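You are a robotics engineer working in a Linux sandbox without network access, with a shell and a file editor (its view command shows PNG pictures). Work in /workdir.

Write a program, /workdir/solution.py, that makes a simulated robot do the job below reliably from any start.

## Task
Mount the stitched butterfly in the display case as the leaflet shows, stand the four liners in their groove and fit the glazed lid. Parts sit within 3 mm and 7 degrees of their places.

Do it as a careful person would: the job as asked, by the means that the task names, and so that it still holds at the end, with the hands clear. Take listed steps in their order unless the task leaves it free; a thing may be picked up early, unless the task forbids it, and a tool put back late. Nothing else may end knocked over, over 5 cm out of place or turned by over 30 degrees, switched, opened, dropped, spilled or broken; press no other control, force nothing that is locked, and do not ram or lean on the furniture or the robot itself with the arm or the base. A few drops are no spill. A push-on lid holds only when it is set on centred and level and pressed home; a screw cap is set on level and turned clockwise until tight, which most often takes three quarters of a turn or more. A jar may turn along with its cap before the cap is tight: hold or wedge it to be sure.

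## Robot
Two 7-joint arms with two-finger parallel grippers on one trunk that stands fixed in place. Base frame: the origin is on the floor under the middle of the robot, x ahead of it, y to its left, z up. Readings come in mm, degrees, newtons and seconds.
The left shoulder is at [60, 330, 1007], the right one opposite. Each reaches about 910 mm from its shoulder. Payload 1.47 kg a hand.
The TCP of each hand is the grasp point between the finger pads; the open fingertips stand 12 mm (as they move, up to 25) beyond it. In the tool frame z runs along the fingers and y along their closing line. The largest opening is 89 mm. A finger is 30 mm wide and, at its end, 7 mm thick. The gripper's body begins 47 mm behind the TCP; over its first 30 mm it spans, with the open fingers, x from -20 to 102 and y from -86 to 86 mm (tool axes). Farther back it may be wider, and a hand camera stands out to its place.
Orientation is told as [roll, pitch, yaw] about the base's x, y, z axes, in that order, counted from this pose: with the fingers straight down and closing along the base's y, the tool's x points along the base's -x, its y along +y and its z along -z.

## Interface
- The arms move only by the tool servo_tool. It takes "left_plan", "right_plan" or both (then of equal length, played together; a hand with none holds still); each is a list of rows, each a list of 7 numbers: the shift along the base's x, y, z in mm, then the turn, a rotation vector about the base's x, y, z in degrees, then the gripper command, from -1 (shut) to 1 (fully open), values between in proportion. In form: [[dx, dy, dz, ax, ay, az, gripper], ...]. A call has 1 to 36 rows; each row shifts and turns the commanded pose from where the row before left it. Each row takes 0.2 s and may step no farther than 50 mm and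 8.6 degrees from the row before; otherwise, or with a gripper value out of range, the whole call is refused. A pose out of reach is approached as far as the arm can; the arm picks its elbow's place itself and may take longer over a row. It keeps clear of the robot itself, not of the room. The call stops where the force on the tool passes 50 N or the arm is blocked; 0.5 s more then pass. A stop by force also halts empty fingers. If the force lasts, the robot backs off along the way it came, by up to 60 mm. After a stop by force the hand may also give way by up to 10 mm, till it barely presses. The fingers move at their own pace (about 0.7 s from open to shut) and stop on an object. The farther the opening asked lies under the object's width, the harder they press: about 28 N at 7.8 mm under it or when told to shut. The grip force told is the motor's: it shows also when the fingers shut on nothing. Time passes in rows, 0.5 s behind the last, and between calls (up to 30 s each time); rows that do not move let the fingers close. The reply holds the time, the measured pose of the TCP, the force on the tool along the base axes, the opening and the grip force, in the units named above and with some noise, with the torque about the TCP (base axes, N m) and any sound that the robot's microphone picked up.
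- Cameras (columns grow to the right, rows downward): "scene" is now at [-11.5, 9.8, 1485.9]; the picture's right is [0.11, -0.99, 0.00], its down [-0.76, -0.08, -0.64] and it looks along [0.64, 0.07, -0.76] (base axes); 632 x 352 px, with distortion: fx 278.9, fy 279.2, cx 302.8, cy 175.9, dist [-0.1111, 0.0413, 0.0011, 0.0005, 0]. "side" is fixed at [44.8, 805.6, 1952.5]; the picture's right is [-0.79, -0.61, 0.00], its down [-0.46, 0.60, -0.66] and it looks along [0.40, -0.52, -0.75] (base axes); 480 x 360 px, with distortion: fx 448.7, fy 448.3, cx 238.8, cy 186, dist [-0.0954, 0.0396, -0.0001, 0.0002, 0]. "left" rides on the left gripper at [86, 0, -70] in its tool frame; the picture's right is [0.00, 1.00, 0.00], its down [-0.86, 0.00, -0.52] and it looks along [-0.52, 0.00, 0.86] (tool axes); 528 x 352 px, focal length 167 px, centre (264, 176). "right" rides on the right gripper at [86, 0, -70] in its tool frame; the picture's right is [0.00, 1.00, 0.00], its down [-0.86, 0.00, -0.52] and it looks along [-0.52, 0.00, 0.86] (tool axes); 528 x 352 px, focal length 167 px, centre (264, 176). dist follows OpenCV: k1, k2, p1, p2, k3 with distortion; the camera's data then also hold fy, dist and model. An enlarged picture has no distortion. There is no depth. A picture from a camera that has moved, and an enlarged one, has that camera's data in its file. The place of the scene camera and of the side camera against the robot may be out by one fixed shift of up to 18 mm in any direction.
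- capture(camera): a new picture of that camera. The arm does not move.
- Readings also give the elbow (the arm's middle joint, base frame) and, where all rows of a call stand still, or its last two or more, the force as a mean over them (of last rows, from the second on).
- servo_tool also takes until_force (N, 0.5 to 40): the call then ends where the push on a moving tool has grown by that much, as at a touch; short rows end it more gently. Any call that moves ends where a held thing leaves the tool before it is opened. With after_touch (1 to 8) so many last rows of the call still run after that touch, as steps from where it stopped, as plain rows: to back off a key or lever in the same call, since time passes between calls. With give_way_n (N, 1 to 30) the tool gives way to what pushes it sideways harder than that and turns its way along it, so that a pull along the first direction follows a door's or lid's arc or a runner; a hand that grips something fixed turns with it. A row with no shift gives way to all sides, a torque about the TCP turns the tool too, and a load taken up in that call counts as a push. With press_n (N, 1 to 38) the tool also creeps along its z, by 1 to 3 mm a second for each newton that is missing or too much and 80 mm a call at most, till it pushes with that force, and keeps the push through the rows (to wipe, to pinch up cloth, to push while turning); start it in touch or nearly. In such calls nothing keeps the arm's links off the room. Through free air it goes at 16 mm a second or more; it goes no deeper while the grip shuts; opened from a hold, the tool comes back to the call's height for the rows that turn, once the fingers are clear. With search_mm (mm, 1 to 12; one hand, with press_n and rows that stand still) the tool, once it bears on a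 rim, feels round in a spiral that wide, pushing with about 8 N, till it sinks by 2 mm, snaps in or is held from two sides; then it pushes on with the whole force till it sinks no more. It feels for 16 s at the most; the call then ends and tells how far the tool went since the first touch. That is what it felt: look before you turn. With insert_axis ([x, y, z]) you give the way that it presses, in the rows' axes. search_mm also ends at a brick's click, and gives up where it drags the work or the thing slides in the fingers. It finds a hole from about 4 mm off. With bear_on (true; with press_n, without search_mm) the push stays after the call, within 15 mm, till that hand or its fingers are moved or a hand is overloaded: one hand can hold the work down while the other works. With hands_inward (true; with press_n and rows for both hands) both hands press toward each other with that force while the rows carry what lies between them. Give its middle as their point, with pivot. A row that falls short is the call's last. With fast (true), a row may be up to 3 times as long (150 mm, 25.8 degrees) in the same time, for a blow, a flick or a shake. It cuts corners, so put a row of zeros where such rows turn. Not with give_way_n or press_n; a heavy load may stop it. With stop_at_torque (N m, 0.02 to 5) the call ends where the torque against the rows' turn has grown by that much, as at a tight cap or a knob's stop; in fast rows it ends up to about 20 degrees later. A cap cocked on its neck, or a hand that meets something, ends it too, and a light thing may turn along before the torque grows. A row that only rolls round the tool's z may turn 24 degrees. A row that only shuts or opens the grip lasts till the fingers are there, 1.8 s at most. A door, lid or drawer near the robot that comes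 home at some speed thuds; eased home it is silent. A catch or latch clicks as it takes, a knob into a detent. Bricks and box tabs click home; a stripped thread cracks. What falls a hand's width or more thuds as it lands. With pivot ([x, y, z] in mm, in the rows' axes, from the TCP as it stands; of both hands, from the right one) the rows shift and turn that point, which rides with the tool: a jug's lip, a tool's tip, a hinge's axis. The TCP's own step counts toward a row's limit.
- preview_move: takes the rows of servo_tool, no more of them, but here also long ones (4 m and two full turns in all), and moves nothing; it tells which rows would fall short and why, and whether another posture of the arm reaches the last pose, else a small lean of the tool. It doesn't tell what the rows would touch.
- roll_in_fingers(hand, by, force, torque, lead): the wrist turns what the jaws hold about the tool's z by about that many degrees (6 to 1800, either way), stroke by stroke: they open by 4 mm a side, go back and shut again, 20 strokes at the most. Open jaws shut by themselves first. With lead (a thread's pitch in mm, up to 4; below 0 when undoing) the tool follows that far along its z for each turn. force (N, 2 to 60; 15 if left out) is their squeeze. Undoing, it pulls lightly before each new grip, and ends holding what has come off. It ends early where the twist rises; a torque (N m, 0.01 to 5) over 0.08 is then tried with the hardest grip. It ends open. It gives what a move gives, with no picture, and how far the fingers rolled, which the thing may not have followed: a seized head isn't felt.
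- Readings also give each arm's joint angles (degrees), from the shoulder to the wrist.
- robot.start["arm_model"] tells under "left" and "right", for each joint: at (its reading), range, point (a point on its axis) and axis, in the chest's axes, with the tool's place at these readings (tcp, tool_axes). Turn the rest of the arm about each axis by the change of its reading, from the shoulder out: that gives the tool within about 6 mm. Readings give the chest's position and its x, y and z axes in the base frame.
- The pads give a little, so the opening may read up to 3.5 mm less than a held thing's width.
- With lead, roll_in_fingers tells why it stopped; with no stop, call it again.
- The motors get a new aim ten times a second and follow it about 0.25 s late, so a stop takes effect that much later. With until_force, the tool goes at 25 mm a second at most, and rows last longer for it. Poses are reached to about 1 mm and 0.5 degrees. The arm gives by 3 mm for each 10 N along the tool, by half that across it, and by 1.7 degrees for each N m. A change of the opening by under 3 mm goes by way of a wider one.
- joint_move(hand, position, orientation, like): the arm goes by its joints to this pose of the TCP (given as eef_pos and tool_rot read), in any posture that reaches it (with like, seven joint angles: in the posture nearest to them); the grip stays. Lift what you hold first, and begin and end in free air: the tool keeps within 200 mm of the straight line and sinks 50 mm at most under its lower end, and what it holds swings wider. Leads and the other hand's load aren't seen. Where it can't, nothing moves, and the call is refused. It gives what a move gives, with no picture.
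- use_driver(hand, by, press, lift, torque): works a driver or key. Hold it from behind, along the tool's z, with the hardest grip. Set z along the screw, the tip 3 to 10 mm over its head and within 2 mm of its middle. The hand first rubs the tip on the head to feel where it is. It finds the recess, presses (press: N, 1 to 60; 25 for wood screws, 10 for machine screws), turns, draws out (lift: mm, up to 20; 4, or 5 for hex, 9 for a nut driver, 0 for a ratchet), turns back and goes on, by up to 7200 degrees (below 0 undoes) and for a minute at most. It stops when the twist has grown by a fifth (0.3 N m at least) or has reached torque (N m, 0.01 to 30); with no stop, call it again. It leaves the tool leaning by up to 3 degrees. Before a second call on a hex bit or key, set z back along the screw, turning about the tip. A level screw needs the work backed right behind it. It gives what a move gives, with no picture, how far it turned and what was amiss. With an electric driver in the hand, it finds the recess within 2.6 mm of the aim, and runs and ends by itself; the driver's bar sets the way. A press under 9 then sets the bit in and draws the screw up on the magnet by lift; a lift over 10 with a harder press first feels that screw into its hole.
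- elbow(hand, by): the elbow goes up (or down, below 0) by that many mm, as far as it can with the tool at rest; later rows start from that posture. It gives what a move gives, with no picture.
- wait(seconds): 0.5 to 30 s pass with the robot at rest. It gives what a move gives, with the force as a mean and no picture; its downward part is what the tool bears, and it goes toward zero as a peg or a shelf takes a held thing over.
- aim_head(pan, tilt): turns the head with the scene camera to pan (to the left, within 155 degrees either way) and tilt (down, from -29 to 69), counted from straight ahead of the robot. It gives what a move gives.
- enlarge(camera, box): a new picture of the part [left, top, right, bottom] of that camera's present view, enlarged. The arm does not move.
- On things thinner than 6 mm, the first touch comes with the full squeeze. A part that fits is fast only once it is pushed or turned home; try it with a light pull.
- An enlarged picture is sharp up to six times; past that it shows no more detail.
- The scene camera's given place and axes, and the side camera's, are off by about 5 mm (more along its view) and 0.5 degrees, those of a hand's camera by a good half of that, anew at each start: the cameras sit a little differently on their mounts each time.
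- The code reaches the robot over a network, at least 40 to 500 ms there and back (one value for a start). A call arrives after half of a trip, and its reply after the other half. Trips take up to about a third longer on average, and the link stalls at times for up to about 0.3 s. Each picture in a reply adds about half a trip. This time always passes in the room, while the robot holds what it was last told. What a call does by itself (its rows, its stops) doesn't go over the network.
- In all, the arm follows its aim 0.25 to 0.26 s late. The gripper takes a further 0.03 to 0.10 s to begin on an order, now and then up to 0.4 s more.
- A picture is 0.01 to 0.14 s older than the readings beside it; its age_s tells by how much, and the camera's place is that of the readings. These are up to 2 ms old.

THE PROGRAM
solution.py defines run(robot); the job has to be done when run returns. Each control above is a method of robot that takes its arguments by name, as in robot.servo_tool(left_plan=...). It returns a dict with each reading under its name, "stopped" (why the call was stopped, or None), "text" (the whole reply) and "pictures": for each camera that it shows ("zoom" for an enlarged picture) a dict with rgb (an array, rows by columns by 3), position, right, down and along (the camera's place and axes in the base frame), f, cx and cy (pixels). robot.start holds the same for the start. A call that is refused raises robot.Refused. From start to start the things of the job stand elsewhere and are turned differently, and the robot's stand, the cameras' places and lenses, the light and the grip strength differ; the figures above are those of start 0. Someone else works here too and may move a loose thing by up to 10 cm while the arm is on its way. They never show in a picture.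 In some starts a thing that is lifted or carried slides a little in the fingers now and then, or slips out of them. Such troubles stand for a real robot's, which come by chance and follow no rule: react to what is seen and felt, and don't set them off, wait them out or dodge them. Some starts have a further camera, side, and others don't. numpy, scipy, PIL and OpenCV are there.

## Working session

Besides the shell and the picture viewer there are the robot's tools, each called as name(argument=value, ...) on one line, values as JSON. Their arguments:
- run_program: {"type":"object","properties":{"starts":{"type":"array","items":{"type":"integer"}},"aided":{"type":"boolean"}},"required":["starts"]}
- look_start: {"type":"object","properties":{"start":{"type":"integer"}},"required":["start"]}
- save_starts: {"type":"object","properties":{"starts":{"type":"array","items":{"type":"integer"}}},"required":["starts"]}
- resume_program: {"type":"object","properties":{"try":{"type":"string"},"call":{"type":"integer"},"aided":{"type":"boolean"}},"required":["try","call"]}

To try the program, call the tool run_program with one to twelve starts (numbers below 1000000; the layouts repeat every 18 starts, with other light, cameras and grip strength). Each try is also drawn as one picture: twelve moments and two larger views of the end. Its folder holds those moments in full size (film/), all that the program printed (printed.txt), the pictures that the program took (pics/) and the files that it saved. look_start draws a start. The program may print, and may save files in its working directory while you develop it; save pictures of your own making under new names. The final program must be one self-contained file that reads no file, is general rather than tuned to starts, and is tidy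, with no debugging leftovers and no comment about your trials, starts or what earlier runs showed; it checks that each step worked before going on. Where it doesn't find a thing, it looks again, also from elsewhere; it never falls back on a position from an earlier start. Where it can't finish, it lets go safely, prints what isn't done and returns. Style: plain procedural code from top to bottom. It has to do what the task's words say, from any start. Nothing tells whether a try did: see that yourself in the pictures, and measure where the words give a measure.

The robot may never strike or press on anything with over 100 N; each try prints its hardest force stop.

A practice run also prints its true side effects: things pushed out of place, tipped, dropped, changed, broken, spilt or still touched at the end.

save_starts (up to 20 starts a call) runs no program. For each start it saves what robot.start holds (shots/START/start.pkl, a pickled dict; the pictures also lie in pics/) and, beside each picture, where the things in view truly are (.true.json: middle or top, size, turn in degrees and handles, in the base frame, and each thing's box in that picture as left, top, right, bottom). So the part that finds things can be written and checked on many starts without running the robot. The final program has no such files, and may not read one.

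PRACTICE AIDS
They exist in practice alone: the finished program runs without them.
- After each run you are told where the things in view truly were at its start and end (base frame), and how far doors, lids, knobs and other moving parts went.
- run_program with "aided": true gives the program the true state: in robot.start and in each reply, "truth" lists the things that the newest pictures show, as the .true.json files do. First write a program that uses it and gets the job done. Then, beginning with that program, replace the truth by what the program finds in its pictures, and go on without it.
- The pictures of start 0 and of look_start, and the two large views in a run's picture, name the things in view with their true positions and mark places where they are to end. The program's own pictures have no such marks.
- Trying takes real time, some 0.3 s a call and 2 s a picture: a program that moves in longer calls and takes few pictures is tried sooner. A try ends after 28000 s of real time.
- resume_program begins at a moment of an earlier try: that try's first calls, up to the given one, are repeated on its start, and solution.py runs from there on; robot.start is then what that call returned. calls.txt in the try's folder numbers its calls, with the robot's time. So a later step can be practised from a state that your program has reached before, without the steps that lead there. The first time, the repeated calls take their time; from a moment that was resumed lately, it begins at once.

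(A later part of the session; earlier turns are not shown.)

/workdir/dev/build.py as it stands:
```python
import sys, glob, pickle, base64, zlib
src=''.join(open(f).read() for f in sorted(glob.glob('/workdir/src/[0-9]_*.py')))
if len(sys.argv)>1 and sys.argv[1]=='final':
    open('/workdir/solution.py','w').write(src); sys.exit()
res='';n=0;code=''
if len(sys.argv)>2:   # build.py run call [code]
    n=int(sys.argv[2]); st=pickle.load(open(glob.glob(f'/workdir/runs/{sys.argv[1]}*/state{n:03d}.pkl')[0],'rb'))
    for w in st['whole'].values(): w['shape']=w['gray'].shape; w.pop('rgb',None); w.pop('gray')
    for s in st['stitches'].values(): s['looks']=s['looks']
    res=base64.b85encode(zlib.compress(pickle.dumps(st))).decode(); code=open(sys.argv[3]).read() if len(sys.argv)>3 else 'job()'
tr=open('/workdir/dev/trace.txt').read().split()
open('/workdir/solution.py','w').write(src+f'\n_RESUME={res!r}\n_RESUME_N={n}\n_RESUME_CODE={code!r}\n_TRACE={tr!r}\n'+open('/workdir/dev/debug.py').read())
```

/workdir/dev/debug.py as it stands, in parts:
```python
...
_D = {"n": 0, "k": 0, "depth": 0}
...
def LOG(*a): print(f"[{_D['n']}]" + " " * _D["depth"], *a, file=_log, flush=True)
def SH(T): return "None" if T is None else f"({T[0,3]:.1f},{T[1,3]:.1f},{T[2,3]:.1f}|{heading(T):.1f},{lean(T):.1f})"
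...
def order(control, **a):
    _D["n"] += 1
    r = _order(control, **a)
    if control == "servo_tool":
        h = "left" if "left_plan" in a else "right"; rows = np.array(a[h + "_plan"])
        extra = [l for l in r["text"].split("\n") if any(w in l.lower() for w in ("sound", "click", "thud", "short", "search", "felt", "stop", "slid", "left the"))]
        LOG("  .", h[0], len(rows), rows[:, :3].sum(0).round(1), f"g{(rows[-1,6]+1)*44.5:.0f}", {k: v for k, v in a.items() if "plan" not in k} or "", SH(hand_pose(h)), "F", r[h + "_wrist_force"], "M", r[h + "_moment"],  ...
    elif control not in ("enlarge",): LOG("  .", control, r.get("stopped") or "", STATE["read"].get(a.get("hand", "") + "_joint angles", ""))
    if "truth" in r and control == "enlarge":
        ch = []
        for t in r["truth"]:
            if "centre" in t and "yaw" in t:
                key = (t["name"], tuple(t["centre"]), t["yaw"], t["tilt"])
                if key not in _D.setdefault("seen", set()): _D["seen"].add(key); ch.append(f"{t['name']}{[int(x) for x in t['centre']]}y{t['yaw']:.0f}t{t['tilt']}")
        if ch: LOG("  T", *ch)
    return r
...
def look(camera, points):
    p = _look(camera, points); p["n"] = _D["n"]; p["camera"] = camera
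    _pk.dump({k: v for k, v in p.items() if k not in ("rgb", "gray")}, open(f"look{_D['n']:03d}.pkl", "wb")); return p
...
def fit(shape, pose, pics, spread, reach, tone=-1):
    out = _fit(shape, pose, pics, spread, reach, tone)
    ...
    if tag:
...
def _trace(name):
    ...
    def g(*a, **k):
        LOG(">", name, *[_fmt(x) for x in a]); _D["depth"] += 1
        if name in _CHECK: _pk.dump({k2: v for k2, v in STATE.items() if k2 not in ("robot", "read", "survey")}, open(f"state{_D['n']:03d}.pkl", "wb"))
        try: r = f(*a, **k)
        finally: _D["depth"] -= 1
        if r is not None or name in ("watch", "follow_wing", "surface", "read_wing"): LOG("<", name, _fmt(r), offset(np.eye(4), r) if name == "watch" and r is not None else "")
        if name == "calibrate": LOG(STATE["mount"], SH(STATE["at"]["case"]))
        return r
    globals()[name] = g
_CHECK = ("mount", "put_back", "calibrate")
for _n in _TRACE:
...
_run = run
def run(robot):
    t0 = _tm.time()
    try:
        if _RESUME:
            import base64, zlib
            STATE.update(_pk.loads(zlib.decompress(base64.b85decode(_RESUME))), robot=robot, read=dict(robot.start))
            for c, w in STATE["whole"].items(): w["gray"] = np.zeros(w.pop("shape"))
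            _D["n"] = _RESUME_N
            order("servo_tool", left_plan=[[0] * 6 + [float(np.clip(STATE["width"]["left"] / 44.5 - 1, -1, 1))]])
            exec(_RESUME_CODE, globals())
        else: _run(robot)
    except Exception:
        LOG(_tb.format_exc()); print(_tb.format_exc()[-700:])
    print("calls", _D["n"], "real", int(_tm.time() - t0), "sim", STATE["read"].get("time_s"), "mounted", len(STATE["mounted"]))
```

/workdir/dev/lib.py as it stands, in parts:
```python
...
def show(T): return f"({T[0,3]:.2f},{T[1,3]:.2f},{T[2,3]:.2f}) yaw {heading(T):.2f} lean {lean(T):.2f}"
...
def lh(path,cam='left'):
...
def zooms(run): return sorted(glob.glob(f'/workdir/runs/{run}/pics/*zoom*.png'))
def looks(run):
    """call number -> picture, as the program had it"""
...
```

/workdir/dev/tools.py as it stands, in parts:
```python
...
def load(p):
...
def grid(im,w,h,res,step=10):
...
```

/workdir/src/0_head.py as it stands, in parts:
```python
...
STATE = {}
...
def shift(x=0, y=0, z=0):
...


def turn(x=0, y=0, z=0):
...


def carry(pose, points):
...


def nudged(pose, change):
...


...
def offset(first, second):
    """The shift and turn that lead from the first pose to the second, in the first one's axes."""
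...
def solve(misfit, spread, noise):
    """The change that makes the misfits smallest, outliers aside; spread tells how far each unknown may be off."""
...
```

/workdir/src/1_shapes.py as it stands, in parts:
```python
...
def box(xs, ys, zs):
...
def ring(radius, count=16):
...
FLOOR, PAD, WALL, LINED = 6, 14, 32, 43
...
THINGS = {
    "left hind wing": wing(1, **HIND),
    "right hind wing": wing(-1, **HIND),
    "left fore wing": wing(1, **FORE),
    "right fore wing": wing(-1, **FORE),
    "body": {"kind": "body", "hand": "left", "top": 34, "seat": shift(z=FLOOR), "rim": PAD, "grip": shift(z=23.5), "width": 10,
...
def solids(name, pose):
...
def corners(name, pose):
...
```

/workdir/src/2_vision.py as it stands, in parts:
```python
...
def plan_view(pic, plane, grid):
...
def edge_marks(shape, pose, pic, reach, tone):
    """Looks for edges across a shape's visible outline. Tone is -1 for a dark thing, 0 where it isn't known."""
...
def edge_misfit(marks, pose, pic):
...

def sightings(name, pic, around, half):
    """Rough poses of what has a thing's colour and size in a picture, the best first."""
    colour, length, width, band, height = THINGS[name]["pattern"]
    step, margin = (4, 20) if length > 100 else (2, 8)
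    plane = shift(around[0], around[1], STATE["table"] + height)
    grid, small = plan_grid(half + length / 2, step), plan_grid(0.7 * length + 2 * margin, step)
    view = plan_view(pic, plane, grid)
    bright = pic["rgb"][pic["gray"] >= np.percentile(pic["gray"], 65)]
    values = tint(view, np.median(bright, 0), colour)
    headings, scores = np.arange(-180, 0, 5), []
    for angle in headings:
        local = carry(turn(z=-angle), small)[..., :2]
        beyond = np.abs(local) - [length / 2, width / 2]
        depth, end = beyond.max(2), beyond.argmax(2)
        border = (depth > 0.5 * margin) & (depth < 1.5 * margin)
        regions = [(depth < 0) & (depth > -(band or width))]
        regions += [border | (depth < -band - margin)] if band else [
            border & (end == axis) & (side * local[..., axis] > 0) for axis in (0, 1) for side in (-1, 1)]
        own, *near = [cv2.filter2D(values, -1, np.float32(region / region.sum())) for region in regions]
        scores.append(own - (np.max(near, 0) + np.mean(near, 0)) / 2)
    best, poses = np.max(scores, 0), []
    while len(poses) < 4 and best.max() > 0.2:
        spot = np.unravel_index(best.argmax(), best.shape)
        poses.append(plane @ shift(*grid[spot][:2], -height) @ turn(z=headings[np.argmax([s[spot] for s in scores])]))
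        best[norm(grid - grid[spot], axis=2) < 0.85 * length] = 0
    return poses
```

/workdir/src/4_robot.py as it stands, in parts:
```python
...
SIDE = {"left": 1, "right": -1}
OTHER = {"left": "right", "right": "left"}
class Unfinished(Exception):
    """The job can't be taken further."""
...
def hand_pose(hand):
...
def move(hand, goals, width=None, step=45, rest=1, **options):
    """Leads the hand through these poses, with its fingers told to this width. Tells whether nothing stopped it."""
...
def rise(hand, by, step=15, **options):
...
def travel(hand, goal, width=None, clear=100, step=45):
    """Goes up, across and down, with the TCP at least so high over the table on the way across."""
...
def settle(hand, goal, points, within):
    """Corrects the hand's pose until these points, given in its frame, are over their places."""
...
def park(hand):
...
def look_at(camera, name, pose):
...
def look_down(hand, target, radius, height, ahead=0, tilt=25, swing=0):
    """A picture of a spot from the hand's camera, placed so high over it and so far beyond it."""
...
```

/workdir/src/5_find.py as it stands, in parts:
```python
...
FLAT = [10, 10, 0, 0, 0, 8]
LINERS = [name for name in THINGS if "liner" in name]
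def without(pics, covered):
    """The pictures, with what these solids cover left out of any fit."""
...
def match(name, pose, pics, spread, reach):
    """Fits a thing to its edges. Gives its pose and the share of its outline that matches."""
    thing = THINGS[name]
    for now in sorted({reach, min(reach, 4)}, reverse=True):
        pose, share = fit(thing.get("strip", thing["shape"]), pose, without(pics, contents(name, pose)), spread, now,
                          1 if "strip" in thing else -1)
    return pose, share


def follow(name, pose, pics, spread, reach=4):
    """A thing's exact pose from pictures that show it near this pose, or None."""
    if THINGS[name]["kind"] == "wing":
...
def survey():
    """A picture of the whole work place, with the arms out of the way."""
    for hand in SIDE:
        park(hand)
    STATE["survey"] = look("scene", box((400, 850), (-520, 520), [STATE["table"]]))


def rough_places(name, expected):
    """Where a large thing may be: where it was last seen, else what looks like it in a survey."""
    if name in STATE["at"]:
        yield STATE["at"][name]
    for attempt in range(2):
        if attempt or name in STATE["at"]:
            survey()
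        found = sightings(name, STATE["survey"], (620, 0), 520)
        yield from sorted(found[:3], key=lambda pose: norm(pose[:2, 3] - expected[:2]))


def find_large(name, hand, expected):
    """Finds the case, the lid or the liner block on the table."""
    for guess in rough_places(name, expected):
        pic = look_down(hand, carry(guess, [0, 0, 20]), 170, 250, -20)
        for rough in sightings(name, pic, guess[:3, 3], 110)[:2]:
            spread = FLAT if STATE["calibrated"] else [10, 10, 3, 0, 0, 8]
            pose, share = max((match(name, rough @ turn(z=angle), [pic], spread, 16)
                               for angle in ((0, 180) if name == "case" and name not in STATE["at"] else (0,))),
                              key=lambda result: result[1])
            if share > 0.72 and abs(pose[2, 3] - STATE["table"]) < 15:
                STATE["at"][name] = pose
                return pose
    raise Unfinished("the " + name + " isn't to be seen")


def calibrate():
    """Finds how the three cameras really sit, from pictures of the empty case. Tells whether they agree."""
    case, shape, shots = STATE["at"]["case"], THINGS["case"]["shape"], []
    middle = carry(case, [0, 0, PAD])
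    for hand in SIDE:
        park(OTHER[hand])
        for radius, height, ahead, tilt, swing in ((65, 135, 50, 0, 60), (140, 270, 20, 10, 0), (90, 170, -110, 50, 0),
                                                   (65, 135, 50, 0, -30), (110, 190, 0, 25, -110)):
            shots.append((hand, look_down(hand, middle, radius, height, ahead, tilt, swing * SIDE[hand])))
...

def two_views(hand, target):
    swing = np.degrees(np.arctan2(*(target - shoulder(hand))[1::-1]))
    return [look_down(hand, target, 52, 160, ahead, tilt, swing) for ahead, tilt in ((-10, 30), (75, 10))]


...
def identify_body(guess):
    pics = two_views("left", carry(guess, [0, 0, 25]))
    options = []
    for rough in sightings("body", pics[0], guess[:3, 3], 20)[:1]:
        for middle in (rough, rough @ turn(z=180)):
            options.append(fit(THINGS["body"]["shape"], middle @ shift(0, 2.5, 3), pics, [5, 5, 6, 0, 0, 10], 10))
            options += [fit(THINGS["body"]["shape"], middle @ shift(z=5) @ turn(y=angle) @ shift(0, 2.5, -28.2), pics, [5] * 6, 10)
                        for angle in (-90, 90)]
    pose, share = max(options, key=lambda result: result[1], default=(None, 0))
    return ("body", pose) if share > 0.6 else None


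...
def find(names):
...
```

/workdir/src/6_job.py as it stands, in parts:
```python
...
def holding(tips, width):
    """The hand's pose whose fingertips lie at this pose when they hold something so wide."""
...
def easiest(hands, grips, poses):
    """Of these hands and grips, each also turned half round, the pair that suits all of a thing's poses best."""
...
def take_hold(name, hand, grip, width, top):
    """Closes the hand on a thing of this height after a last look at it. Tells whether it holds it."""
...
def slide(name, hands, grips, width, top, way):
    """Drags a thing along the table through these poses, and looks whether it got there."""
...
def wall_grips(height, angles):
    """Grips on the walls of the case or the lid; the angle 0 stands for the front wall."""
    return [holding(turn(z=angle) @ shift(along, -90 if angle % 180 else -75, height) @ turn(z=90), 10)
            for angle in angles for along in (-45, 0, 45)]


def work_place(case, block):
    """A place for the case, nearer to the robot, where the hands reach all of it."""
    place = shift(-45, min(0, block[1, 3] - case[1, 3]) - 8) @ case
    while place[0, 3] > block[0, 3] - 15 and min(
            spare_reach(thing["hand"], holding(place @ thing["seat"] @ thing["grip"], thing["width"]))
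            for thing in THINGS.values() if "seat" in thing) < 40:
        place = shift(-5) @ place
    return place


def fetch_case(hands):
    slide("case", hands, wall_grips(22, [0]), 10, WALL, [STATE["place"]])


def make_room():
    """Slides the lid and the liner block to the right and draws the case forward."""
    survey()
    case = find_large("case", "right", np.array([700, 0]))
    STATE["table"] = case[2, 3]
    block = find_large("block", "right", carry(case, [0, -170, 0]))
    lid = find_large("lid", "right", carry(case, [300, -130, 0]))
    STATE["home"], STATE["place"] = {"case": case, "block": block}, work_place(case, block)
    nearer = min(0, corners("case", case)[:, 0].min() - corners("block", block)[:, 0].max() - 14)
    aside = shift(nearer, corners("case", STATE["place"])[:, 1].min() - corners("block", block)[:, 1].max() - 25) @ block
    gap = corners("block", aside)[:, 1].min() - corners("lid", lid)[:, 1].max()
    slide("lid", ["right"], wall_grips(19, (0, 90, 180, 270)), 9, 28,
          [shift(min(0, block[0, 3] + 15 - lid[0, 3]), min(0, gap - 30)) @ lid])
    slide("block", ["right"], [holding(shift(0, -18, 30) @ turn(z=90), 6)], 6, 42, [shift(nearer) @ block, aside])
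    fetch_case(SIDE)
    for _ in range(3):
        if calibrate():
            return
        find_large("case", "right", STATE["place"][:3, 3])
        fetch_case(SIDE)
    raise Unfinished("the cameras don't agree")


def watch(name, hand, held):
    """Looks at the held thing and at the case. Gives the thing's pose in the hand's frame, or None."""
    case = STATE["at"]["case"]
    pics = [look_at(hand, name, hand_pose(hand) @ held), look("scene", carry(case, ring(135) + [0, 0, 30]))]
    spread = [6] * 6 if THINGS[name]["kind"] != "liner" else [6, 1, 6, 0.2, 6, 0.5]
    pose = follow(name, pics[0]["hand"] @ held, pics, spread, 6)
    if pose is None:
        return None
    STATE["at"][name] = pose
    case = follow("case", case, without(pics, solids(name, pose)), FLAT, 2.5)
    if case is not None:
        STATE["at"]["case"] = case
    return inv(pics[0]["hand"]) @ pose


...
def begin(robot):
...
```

View /workdir/pics/m.png

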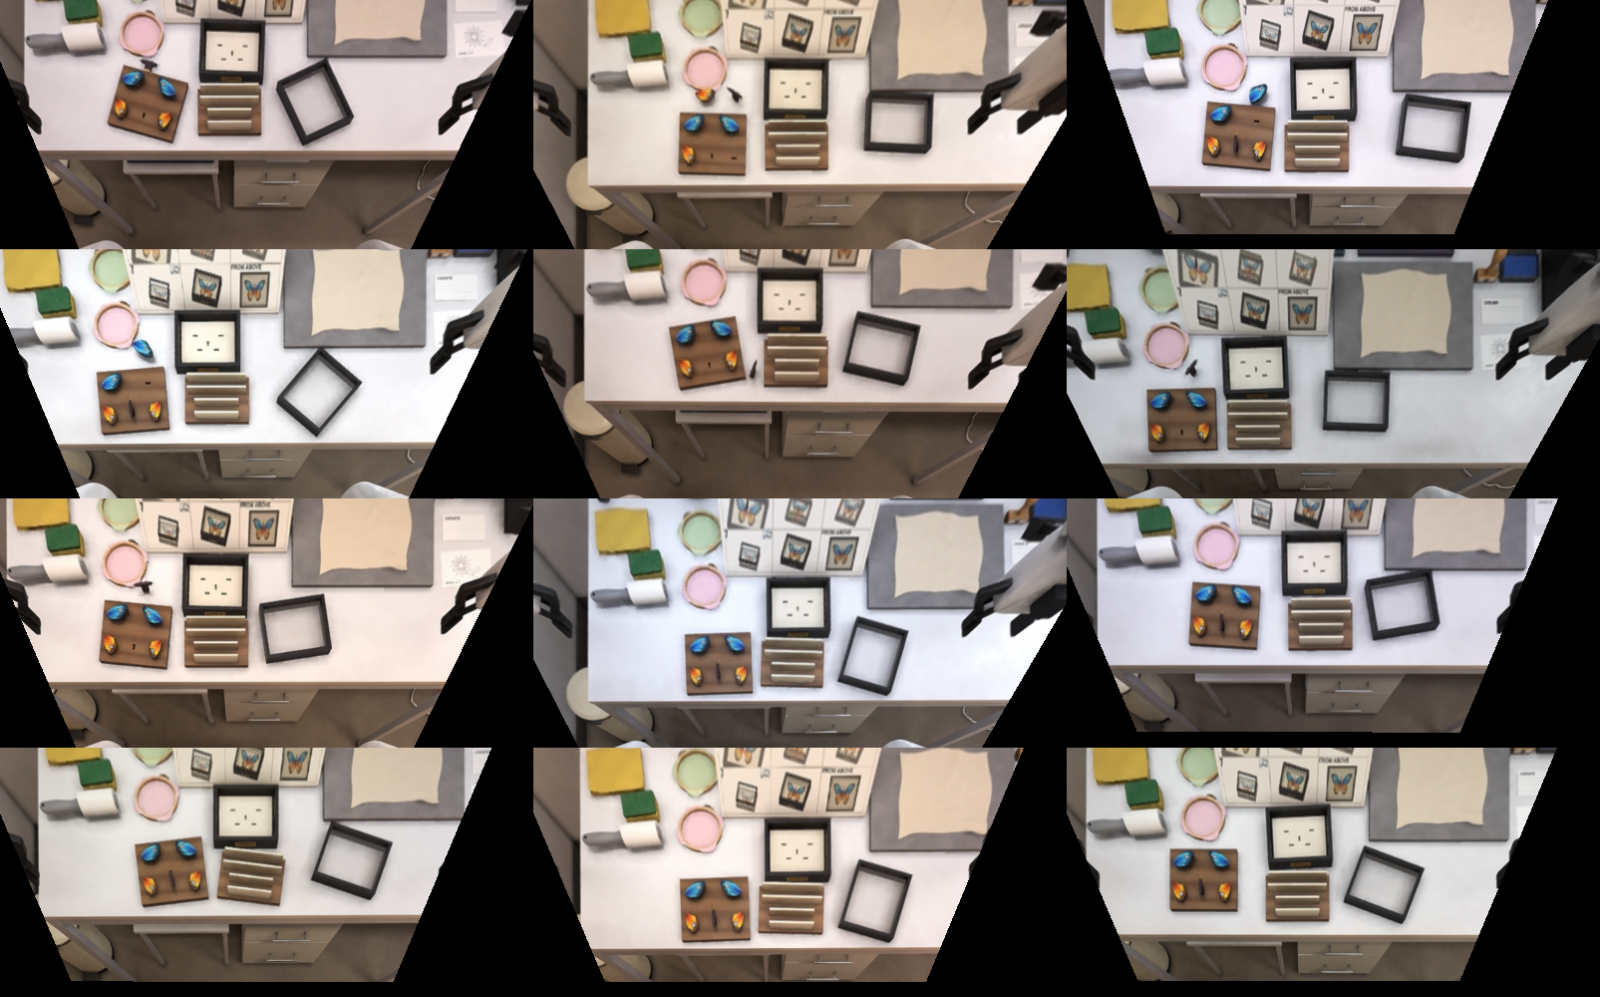

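```bash
cd /workdir/dev; cat > ed.py <<'E'
def sub(f,a,b,c=1):
    f='/workdir/src/'+f if '/' not in f else f
    s=open(f).read(); assert a in s,(f,a); open(f,'w').write(s.replace(a,b,c))
E
python3 - <<'E'
from ed import sub
sub('2_vision.py','''    best, poses = np.max(scores, 0), []
''','''    on_table = (norm(grid, axis=2) < half) & (grid[..., 0] + around[0] > STATE["edge"])
    best, poses = np.max(scores, 0) * on_table, []
''')
sub('2_vision.py','''def sightings(''','''def front_edge(pic):
    """How far ahead of the robot the light table top begins."""
    points = np.stack(np.broadcast_arrays(np.arange(200.0, 700, 2)[:, None], np.arange(-520.0, 400, 10), STATE["table"]), -1)
    light = np.percentile(np.nan_to_num(plan_view(pic, shift(), points)).min(2), 80, axis=1)
    return points[light < 0.8 * np.median(light[-40:]), 0, 0].max(initial=200)


def sightings(''')
sub('5_find.py','''                          1 if "strip" in thing else -1)
    return pose, share
''','''                          1 if "strip" in thing else -1)
    standing = [part for part in LINERS if name == "block" and part not in STATE["mounted"]]
    if standing and max(match(part, pose @ THINGS[part]["stand"], pics, [0.5] * 3 + [0] * 3, 2.5)[1] for part in standing) < 0.5:
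        share = 0
    return pose, share
''')
sub('5_find.py','''    STATE["survey"] = look("scene", box((400, 850), (-520, 520), [STATE["table"]]))
''','''    STATE["survey"] = look("scene", box((380, 850), (-600, 600), [STATE["table"]]))
    STATE["edge"] = front_edge(STATE["survey"])
''')
sub('5_find.py','''sightings(name, STATE["survey"], (620, 0), 520)''','''sightings(name, STATE["survey"], (620, 0), 620)''')
sub('5_find.py','''guess[:3, 3], 110)[:2]''','''guess[:3, 3], 130)[:2]''')
sub('5_find.py','''for middle in (rough, rough @ turn(z=180)):''','''for middle in (rough @ turn(z=90), rough @ turn(z=-90)):''')
sub('6_job.py','''place[0, 3] > block[0, 3] - 15 and''','''place[0, 3] > STATE["edge"] + 98 and''')
sub('6_job.py','''min(0, block[0, 3] + 15 - lid[0, 3])''','''min(0, STATE["edge"] + 125 - lid[0, 3])''')
sub('6_job.py','''    slide("case", hands, wall_grips(22, [0]), 10, WALL, [STATE["place"]])''','''    place = STATE["place"]
    slide("case", hands, wall_grips(22, [0]), 10, WALL, [shift(STATE["at"]["case"][0, 3] - place[0, 3] - 10) @ place, place])''')
sub('/workdir/dev/debug.py','''r[h + "_gripper_force"], *[e[:200] for e in extra])''','''r[h + "_gripper_force"], "J", [int(j) for j in r[h + "_joint angles"]], *[e.replace("the force on the tool changed by as much as was asked; the commanded pose now lies on the row's line, as far along as the tool got", "TOUCH")[:260] for e in extra])''')
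sub('/workdir/dev/debug.py','''        else: _run(robot)''','''        elif _RESUME_CODE: begin(robot); exec(_RESUME_CODE, globals())
        else: _run(robot)''')
sub('/workdir/dev/build.py','''if len(sys.argv)>2: ''','''if len(sys.argv)>2 and sys.argv[1]=='exp': code=open(sys.argv[2]).read()
elif len(sys.argv)>2: ''')
E
cat > t22.py <<'E'
from lib import *
STATE.update(table=740,mounted=[],calibrated=False)
for r in sorted(glob.glob('/workdir/runs/008*')+glob.glob('/workdir/runs/01*')):
    zs=zooms(r.split('/')[-1])
    for z in zs[:3]:
        d=json.load(open(z[:-4]+'.json'))
        if d['position'][2]>1300:
            p=lh(z,'scene'); STATE['edge']=front_edge(p); print(r[-12:],STATE['edge'],[[tuple(s[:2,3].round().astype(int).tolist()) for s in sightings(n,p,(620,0),620)[:3]] for n in ('case','block')]); break
for run,n,g in (('010_start1',9,(560,-60)),('010_start3',9,(560,-40)),('010_start5',9,(460,-78)),('010_start8',9,(500,0))):
    L=looks(run); STATE['edge']=g[0]-110
    for s in sightings('block',L[n],g,330):
        T,sh=match('block',s,[L[n]],[10,10,3,0,0,8],16); print(run,show(s),show(T),sh)
E
python3 t22.py
```

```text
s/008_start0 498.0 [[(632, -240), (784, 4), (796, -160)], [(604, 12), (604, 260)]]
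/008_start20 396.0 [[(572, -388), (676, -88), (428, -464)], [(484, 160), (508, -88)]]
/008_start22 390.0 [[(672, -68), (552, -392), (580, -228)], [(496, -48), (528, 152)]]
/008_start24 366.0 [[(660, 76), (512, -252), (644, -360)], [(496, 48), (488, 268)]]
/008_start31 492.0 [[(784, -68), (636, -336), (620, -72)], [(600, -88), (600, 172)]]
/008_start33 308.0 [[(584, 132), (488, -164), (488, -328)], [(416, 120), (404, 352), (868, -556)]]
/008_start46 400.0 [[(548, -180), (680, 52), (704, -112)], [(512, 52), (504, 288)]]
/008_start59 342.0 [[(464, -312), (616, -92), (540, 476)], [(452, -80), (424, 144)]]
s/010_start1 450.0 [[(620, -300), (744, -44), (584, -136)], [(560, -60), (560, 224)]]
s/010_start3 446.0 [[(732, -36), (596, -348), (448, -280)], [(548, -52), (540, 176)]]
s/010_start5 348.0 [[(636, -92), (476, -316), (556, 496)], [(452, -72), (432, 156)]]
s/010_start8 388.0 [[(524, -244), (672, 4), (656, 176)], [(488, 8), (516, 284)]]
010_start1 (584.00,164.00,740.00) yaw -180.00 lean 0.00 (590.32,191.96,721.34) yaw 176.01 lean 0.00 0
010_start1 (552.00,-68.00,740.00) yaw -90.00 lean 0.00 (557.89,-67.38,734.60) yaw -89.84 lean 0.00 1.0
010_start1 (452.00,-288.00,740.00) yaw -90.00 lean 0.00 (467.59,-276.96,739.53) yaw -80.76 lean 0.00 0
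010_start3 (584.00,156.00,740.00) yaw -180.00 lean 0.00 (586.49,168.81,726.34) yaw -173.53 lean 0.00 0
010_start3 (556.00,-44.00,740.00) yaw -90.00 lean 0.00 (556.63,-42.32,739.93) yaw -97.56 lean 0.00 1.0
010_start3 (452.00,-260.00,740.00) yaw -165.00 lean 0.00 (461.46,-252.82,739.63) yaw -172.50 lean 0.00 0
010_start5 (480.00,122.00,740.00) yaw -180.00 lean 0.00 (464.52,119.38,727.13) yaw -178.09 lean 0.00 0
010_start5 (452.00,-82.00,740.00) yaw -90.00 lean 0.00 (459.06,-76.87,741.04) yaw -91.57 lean 0.00 1.0
010_start5 (360.00,-282.00,740.00) yaw -175.00 lean 0.00 (344.40,-267.25,739.33) yaw 163.82 lean 0.00 0
010_start8 (500.00,4.00,740.00) yaw -90.00 lean 0.00 (502.36,5.85,739.80) yaw -89.79 lean 0.00 1.0
010_start8 (552.00,244.00,740.00) yaw -180.00 lean 0.00 (561.21,263.04,728.11) yaw 179.90 lean 0.00 0
010_start8 (392.00,-200.00,740.00) yaw -180.00 lean 0.00 (393.27,-182.89,730.50) yaw 159.40 lean 0.00 0
010_start8 (392.00,220.00,740.00) yaw -45.00 lean 0.00 (392.40,208.46,740.08) yaw -30.14 lean 0.00 0
```

```bash
cd /workdir/dev; python3 - <<'E'
from ed import sub
s=open('/workdir/src/5_find.py').read()
a=s.index('def calibrate('); b=s.index('def two_views')
s=s[:a]+'''def sight_in(camera, name, pics, spread):
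    """Works out how a camera really sits, from its pictures of one thing. Tells whether they agree."""
    pose, mount, shape = STATE["at"][name], STATE["mount"][camera], THINGS[name]["shape"]

    def placed(change):
        return [{**pic, "pose": nudged(pic["given"], mount + change)} for pic in pics]

    for reach in (10, 6, 4, 2.5, 1.5, 1, 1):
        marks = [edge_marks(shape, pose, pic, reach, -1) for pic in placed(0)]
        change = solve(lambda change: np.concatenate([edge_misfit(m, nudged(pose, change[6:]), pic) for m, pic
                                                      in zip(marks, placed(change[:6]))]), [5] * 3 + [0.5] * 3 + spread, reach / 5)
        mount, pose = mount + change[:6], nudged(pose, change[6:])
    if min(fit(shape, pose, [pic], [0.01] * 6, 1)[1] for pic in placed(0)) < 0.6:
        return False
    STATE["mount"][camera], STATE["at"][name], STATE["table"] = mount, pose, pose[2, 3]
    STATE["calibrated"].append(camera)
    return True


def calibrate(hand, name):
    """Looks at a thing from several sides to learn how the hand's camera sits."""
    park(OTHER[hand])
    for _ in range(3):
        middle = carry(STATE["at"][name], [0, 0, PAD])
        views = ((140, 250, 20, 10, 60), (120, 160, 30, 0, 0), (130, 170, -110, 50, 0), (130, 190, 0, 25, -110))
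        pics = [look_down(hand, middle, *view, swing * SIDE[hand]) for *view, swing in views]
        if sight_in(hand, name, pics, [5, 5, 5, 0, 0, 3]):
            return
        find_large(name, hand, middle)
    raise Unfinished("the " + hand + " camera's pictures don't agree")


def calibrate_head():
    for _ in range(3):
        park("left")
        case = STATE["at"]["case"]
        pic = look("scene", case[:3, 3] + ring(170))
        for rough in sightings("case", pic, case[:3, 3], 50)[:1]:
            STATE["mount"]["scene"] = offset(pic["given"], shift(*case[:2, 3] - rough[:2, 3]) @ pic["pose"])
            if sight_in("scene", "case", [pic], [0] * 6):
                return
        STATE["mount"]["scene"] = np.zeros(6)
        find_large("case", "left", case[:3, 3])
    raise Unfinished("the head camera doesn't show the case")


'''+s[b:]
open('/workdir/src/5_find.py','w').write(s)
sub('5_find.py','''FLAT if STATE["calibrated"] else''','''FLAT if hand in STATE["calibrated"] else''')
sub('6_job.py','calibrated=False','calibrated=[]')
s=open('/workdir/src/6_job.py').read()
a=s.index('def make_room('); b=s.index('def watch')
s=s[:a]+'''def make_room():
    """Slides the lid and the liner block to the right and draws the case forward."""
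    survey()
    find_large("lid", "right", np.array([STATE["edge"] + 150, -350]))
    calibrate("right", "lid")
    case = find_large("case", "right", np.array([STATE["edge"] + 280, 0]))
    block = find_large("block", "right", carry(case, [0, -170, 0]))
    lid = STATE["at"]["lid"]
    STATE["home"], STATE["place"] = {"case": case, "block": block}, work_place(case, block)
    nearer = min(0, corners("case", case)[:, 0].min() - corners("block", block)[:, 0].max() - 14)
    aside = shift(nearer, corners("case", STATE["place"])[:, 1].min() - corners("block", block)[:, 1].max() - 25) @ block
    gap = corners("block", aside)[:, 1].min() - corners("lid", lid)[:, 1].max()
    slide("lid", ["right"], wall_grips(19, (0, 90, 180, 270)), 9, 28,
          [shift(min(0, STATE["edge"] + 125 - lid[0, 3]), min(0, gap - 30)) @ lid])
    slide("block", ["right"], [holding(shift(0, -18, 30) @ turn(z=90), 6)], 6, 42, [shift(nearer) @ block, aside])
    fetch_case(["right"])
    calibrate("left", "case")
    calibrate_head()


'''+s[b:]
open('/workdir/src/6_job.py','w').write(s)
sub('6_job.py','for along in (-45, 0, 45)]','for along in (-50, 0, 50)]')
sub('/workdir/dev/debug.py','''if name == "calibrate": LOG(STATE["mount"], SH(STATE["at"]["case"]))''','''if name == "sight_in": LOG(STATE["mount"][a[0]], SH(STATE["at"][a[1]]))''')
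sub('/workdir/dev/debug.py','''_CHECK = ("mount", "put_back", "calibrate")''','''_CHECK = ("mount", "put_back", "make_room")''')
E
echo "make_room find_large slide take_hold calibrate sight_in calibrate_head mount find_part identify_body watch insert press_home check_seated put_back follow_wing" > trace.txt
cat > e1.py <<'E'
make_room()
_pk.dump({k2: v for k2, v in STATE.items() if k2 not in ("robot", "read", "survey")}, open(f"state{_D['n']:03d}.pkl", "wb"))
name = find(["left hind wing", "right hind wing"]); thing = THINGS[name]; hand = "left"
hand, grip = easiest([hand], [holding(thing["grip"], thing["width"])], [STATE["at"][name], STATE["at"]["case"] @ thing["seat"]])
assert take_hold(name, hand, grip, thing["width"], thing["top"])
held = inv(hand_pose(hand)) @ STATE["at"][name]
rise(hand, 14, 3)
def measure():
    global held
    case = STATE["at"]["case"]
    p1 = look_at(hand, name, hand_pose(hand) @ held); p2 = look(hand, carry(case, ring(120)) + [0, 0, 14])
    pose = follow(name, p1["hand"] @ held, [p1], None); held = inv(p1["hand"]) @ pose
    case = follow("case", case, without([p2], solids(name, pose)), FLAT, 6); STATE["at"]["case"] = case
    return offset(case @ thing["seat"], pose)
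travel(hand, shift(z=14) @ STATE["at"]["case"] @ thing["seat"] @ inv(held), clear=56 - held[2, 3], step=30)
kind = int(abs(STATE["home"]["case"][0, 3])) 
plans = {737: "force20", 731: "search", 623: "give", 680: "wiggle"}
plan = plans[min(plans, key=lambda k: abs(k - kind))]
rng = np.random.default_rng(1)
for off in [(0, 0), (0, 0.8), (0, -0.8), (0.8, 0), (-0.8, 0), (0.9, 1.3), (-0.9, -1.3), (1.5, -0.5), (0, 2.2)]:
    measure()
    seat = STATE["at"]["case"] @ thing["seat"]
    settle(hand, shift(z=9.5) @ seat @ shift(*off) @ inv(held), carry(held, thing["foot"]), 0.4)
    e0 = offset(seat, hand_pose(hand) @ held)
    if plan == "force20": rise(hand, -15, 1.5, until_force=22)
    if plan == "search": move(hand, [], rest=5, press_n=12, search_mm=3)
    if plan == "give": move(hand, [shift(z=-13) @ hand_pose(hand)], step=0.8, rest=2, give_way_n=1.5)
    if plan == "wiggle":
        h = hand_pose(hand)
        move(hand, [shift(0.09 * k * np.cos(k * 1.2), 0.09 * k * np.sin(k * 1.2), -2.6 - 0.05 * k) @ h for k in range(1, 20)] + [shift(z=-5) @ h], step=5)
        rise(hand, seat[2, 3] - 3 - (hand_pose(hand) @ held)[2, 3], 1.5, until_force=12)
    LOG("TEXT", STATE["read"]["text"][:300].replace("\n", " "))
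    e1 = offset(seat, hand_pose(hand) @ held); e2 = measure()
    LOG("RESULT", plan, off, "before", e0, "after", e1[:3], "seen", e2, "case moved", offset(seat, STATE["at"]["case"] @ thing["seat"])[[0, 1, 5]])
    rise(hand, 14 - e2[2], 3)
E
python3 build.py exp e1.py
```

```text
(no output)
```

run_program(starts=[8,1,3,5], aided=true)

```text
start 8: the program ran to its end; ended at 185 s after 114 calls; force stops 0; side effects: none; picture: runs/011_start8/film.png
truly, at the start (base frame, mm): display case middle [680.0, -1.0, 756.0], turned -87.0 degrees; hind wing middle [512.0, 220.0, 755.0], turned -90.0 degrees; fore wing middle [605.0, 235.0, 759.0], turned -90.0 degrees; hind wing middle [513.0, 352.0, 755.0], turned -90.0 degrees; fore wing middle [605.0, 337.0, 759.0], turned -90.0 degrees; butterfly body middle [516.0, 286.0, 763.0], turned -90.0 degrees; long liner middle [558.0, 4.0, 763.0], turned -90.0 degrees; long liner middle [522.0, 4.0, 763.0], turned -90.0 degrees; short liner middle [486.0, 4.0, 763.0], turned -90.0 degrees; short liner middle [450.0, 4.0, 763.0], turned -90.0 degrees; glazed lid middle [539.0, -251.0, 754.0], turned -111.0 degrees; liner block middle [504.0, 4.0, 747.0], turned -90.0 degrees; wing board middle [559.0, 286.0, 747.0], turned -90.0 degrees
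truly, at the end (base frame, mm): display case middle [680.0, -1.0, 756.0], turned -87.0 degrees; hind wing middle [512.0, 220.0, 755.0], turned -90.0 degrees; fore wing middle [605.0, 235.0, 759.0], turned -90.0 degrees; hind wing middle [513.0, 352.0, 755.0], turned -90.0 degrees; fore wing middle [605.0, 337.0, 759.0], turned -90.0 degrees; butterfly body middle [516.0, 286.0, 763.0], turned -90.0 degrees; long liner middle [557.0, -223.0, 763.0], turned -89.0 degrees; long liner middle [521.0, -223.0, 763.0], turned -90.0 degrees; short liner middle [485.0, -226.0, 763.0], turned -90.0 degrees; short liner middle [449.0, -224.0, 763.0], turned -90.0 degrees; glazed lid middle [511.0, -470.0, 754.0], turned -110.0 degrees; butterfly leaflet middle [880.0, 15.0, 873.0], turned -90.0 degrees; liner block middle [503.0, -225.0, 747.0], turned -90.0 degrees; wing board middle [559.0, 286.0, 747.0], turned -90.0 degrees; embroidery hoop middle [754.0, 288.0, 744.0], turned -20.0 degrees; lint roller middle [710.0, 510.0, 766.0], turned -85.0 degrees
olution.py", line 1034, in g
    try: r = f(*a, **k)
             ~^^^^^^^^^
  File "solution.py", line 832, in make_room
    fetch_case(["right"])
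    ~~~~~~~~~~^^^^^^^^^^^
  File "solution.py", line 814, in fetch_case
    slide("case", hands, wall_grips(22, [0]), 10, WALL, [shift(STATE["at"]["case"][0, 3] - place[0, 3] - 10) @ place, place])
    ~~~~~^^^^^^^^^^^^^^^^^^^^^^^^^^^^^^^^^^^^^^^^^^^^^^^^^^^^^^^^^^^^^^^^^^^^^^^^^^^^^^^^^^^^^^^^^^^^^^^^^^^^^^^^^^^^^^^^^^^^
  File "solution.py", line 1034, in g
    try: r = f(*a, **k)
             ~^^^^^^^^^
  File "solution.py", line 793, in slide
    raise Unfinished("the " + name + " can't be slid")
<run_path>.Unfinished: the case can't be slid

calls 114 real 285 sim 184.8 mounted 0

start 1: the program ran to its end; ended at 279 s after 171 calls; force stops 0; side effects: bc case is still touched; bc hind1 is still touched; picture: runs/011_start1/film.png
truly, at the start (base frame, mm): display case middle [737.0, -51.0, 756.0], turned -89.0 degrees; hind wing middle [540.0, 151.0, 755.0], turned -94.0 degrees; fore wing middle [633.0, 160.0, 759.0], turned -94.0 degrees; hind wing middle [548.0, 283.0, 755.0], turned -94.0 degrees; fore wing middle [639.0, 262.0, 759.0], turned -94.0 degrees; butterfly body middle [547.0, 217.0, 763.0], turned -94.0 degrees; long liner middle [613.0, -69.0, 763.0], turned -90.0 degrees; long liner middle [577.0, -69.0, 763.0], turned -90.0 degrees; short liner middle [541.0, -69.0, 763.0], turned -90.0 degrees; short liner middle [505.0, -69.0, 763.0], turned -90.0 degrees; glazed lid middle [617.0, -308.0, 754.0], turned 100.0 degrees; wing board middle [590.0, 214.0, 747.0], turned -94.0 degrees; liner block middle [559.0, -69.0, 747.0], turned -90.0 degrees
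truly, at the end (base frame, mm): display case middle [546.0, -68.0, 756.0], turned -91.0 degrees; hind wing middle [540.0, 151.0, 755.0], turned -94.0 degrees; fore wing middle [633.0, 160.0, 759.0], turned -94.0 degrees; hind wing middle [525.0, -92.0, 756.0], turned -91.0 degrees; fore wing middle [639.0, 262.0, 759.0], turned -94.0 degrees; butterfly body middle [547.0, 217.0, 763.0], turned -94.0 degrees; long liner middle [607.0, -292.0, 763.0], turned -89.0 degrees; long liner middle [571.0, -292.0, 763.0], turned -90.0 degrees; short liner middle [535.0, -294.0, 763.0], turned -90.0 degrees; short liner middle [499.0, -293.0, 763.0], turned -90.0 degrees; glazed lid middle [577.0, -523.0, 754.0], turned 99.0 degrees; liner block middle [553.0, -293.0, 747.0], turned -90.0 degrees; wing board middle [590.0, 214.0, 747.0], turned -94.0 degrees; butterfly leaflet middle [930.0, -35.0, 873.0], turned -90.0 degrees; embroidery hoop middle [804.0, 238.0, 744.0], turned -20.0 degrees
calls 171 real 533 sim 278.6 mounted 0

start 3: the program ran to its end; ended at 268 s after 159 calls; force stops 0; side effects: bc hind1 is still touched; picture: runs/011_start3/film.png
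truly, at the start (base frame, mm): display case middle [731.0, -27.0, 756.0], turned -90.0 degrees; hind wing middle [538.0, 122.0, 755.0], turned -83.0 degrees; fore wing middle [628.0, 148.0, 759.0], turned -83.0 degrees; hind wing middle [523.0, 254.0, 755.0], turned -83.0 degrees; fore wing middle [616.0, 249.0, 759.0], turned -83.0 degrees; butterfly body middle [534.0, 188.0, 763.0], turned -83.0 degrees; long liner middle [608.0, -50.0, 763.0], turned -97.0 degrees; long liner middle [572.0, -46.0, 763.0], turned -97.0 degrees; short liner middle [536.0, -41.0, 763.0], turned -97.0 degrees; short liner middle [501.0, -36.0, 763.0], turned -97.0 degrees; glazed lid middle [599.0, -339.0, 754.0], turned -109.0 degrees; wing board middle [576.0, 193.0, 747.0], turned -83.0 degrees; liner block middle [554.0, -43.0, 747.0], turned -97.0 degrees
truly, at the end (base frame, mm): display case middle [568.0, -50.0, 756.0], turned -93.0 degrees; hind wing middle [538.0, 122.0, 755.0], turned -83.0 degrees; fore wing middle [628.0, 148.0, 759.0], turned -83.0 degrees; hind wing middle [547.0, -74.0, 768.0], turned -93.0 degrees; fore wing middle [616.0, 249.0, 759.0], turned -83.0 degrees; butterfly body middle [534.0, 188.0, 763.0], turned -83.0 degrees; long liner middle [608.0, -279.0, 763.0], turned -97.0 degrees; long liner middle [572.0, -275.0, 763.0], turned -97.0 degrees; short liner middle [537.0, -272.0, 763.0], turned -98.0 degrees; short liner middle [501.0, -266.0, 763.0], turned -97.0 degrees; glazed lid middle [569.0, -521.0, 754.0], turned -109.0 degrees; liner block middle [555.0, -274.0, 747.0], turned -97.0 degrees; wing board middle [576.0, 193.0, 747.0], turned -83.0 degrees; butterfly leaflet middle [930.0, -35.0, 873.0], turned -90.0 degrees; embroidery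 hoop middle [804.0, 238.0, 744.0], turned -20.0 degrees
calls 159 real 529 sim 267.8 mounted 0

start 5: the program ran to its end; ended at 248 s after 163 calls; force stops 0; side effects: bc hind0 is still touched; picture: runs/011_start5/film.png
truly, at the start (base frame, mm): display case middle [623.0, -95.0, 756.0], turned -90.0 degrees; hind wing middle [416.0, 78.0, 755.0], turned -88.0 degrees; fore wing middle [507.0, 96.0, 759.0], turned -88.0 degrees; hind wing middle [412.0, 210.0, 755.0], turned -88.0 degrees; fore wing middle [504.0, 198.0, 759.0], turned -88.0 degrees; butterfly body middle [417.0, 144.0, 763.0], turned -88.0 degrees; long liner middle [511.0, -79.0, 763.0], turned -92.0 degrees; long liner middle [475.0, -78.0, 763.0], turned -92.0 degrees; short liner middle [439.0, -77.0, 763.0], turned -92.0 degrees; short liner middle [403.0, -76.0, 763.0], turned -92.0 degrees; glazed lid middle [476.0, -320.0, 754.0], turned -17.0 degrees; wing board middle [460.0, 145.0, 747.0], turned -88.0 degrees; liner block middle [457.0, -78.0, 747.0], turned -92.0 degrees; embroidery hoop middle [704.0, 188.0, 744.0], turned -20.0 degrees; lint roller middle [660.0, 410.0, 766.0], turned -85.0 degrees
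truly, at the end (base frame, mm): display case middle [505.0, -74.0, 756.0], turned -89.0 degrees; hind wing middle [483.0, -49.0, 765.0], turned -89.0 degrees; fore wing middle [506.0, 95.0, 759.0], turned -88.0 degrees; hind wing middle [411.0, 210.0, 755.0], turned -89.0 degrees; fore wing middle [504.0, 198.0, 759.0], turned -89.0 degrees; butterfly body middle [416.0, 144.0, 763.0], turned -88.0 degrees; long liner middle [510.0, -321.0, 763.0], turned -91.0 degrees; long liner middle [474.0, -321.0, 763.0], turned -91.0 degrees; short liner middle [438.0, -322.0, 763.0], turned -91.0 degrees; short liner middle [402.0, -319.0, 763.0], turned -92.0 degrees; glazed lid middle [470.0, -550.0, 754.0], turned -16.0 degrees; wing board middle [459.0, 145.0, 747.0], turned -88.0 degrees; liner block middle [456.0, -321.0, 747.0], turned -91.0 degrees; embroidery hoop middle [704.0, 188.0, 744.0], turned -20.0 degrees; butterfly leaflet middle [830.0, -85.0, 873.0], turned -90.0 degrees
calls 163 real 463 sim 247.5 mounted 0
```

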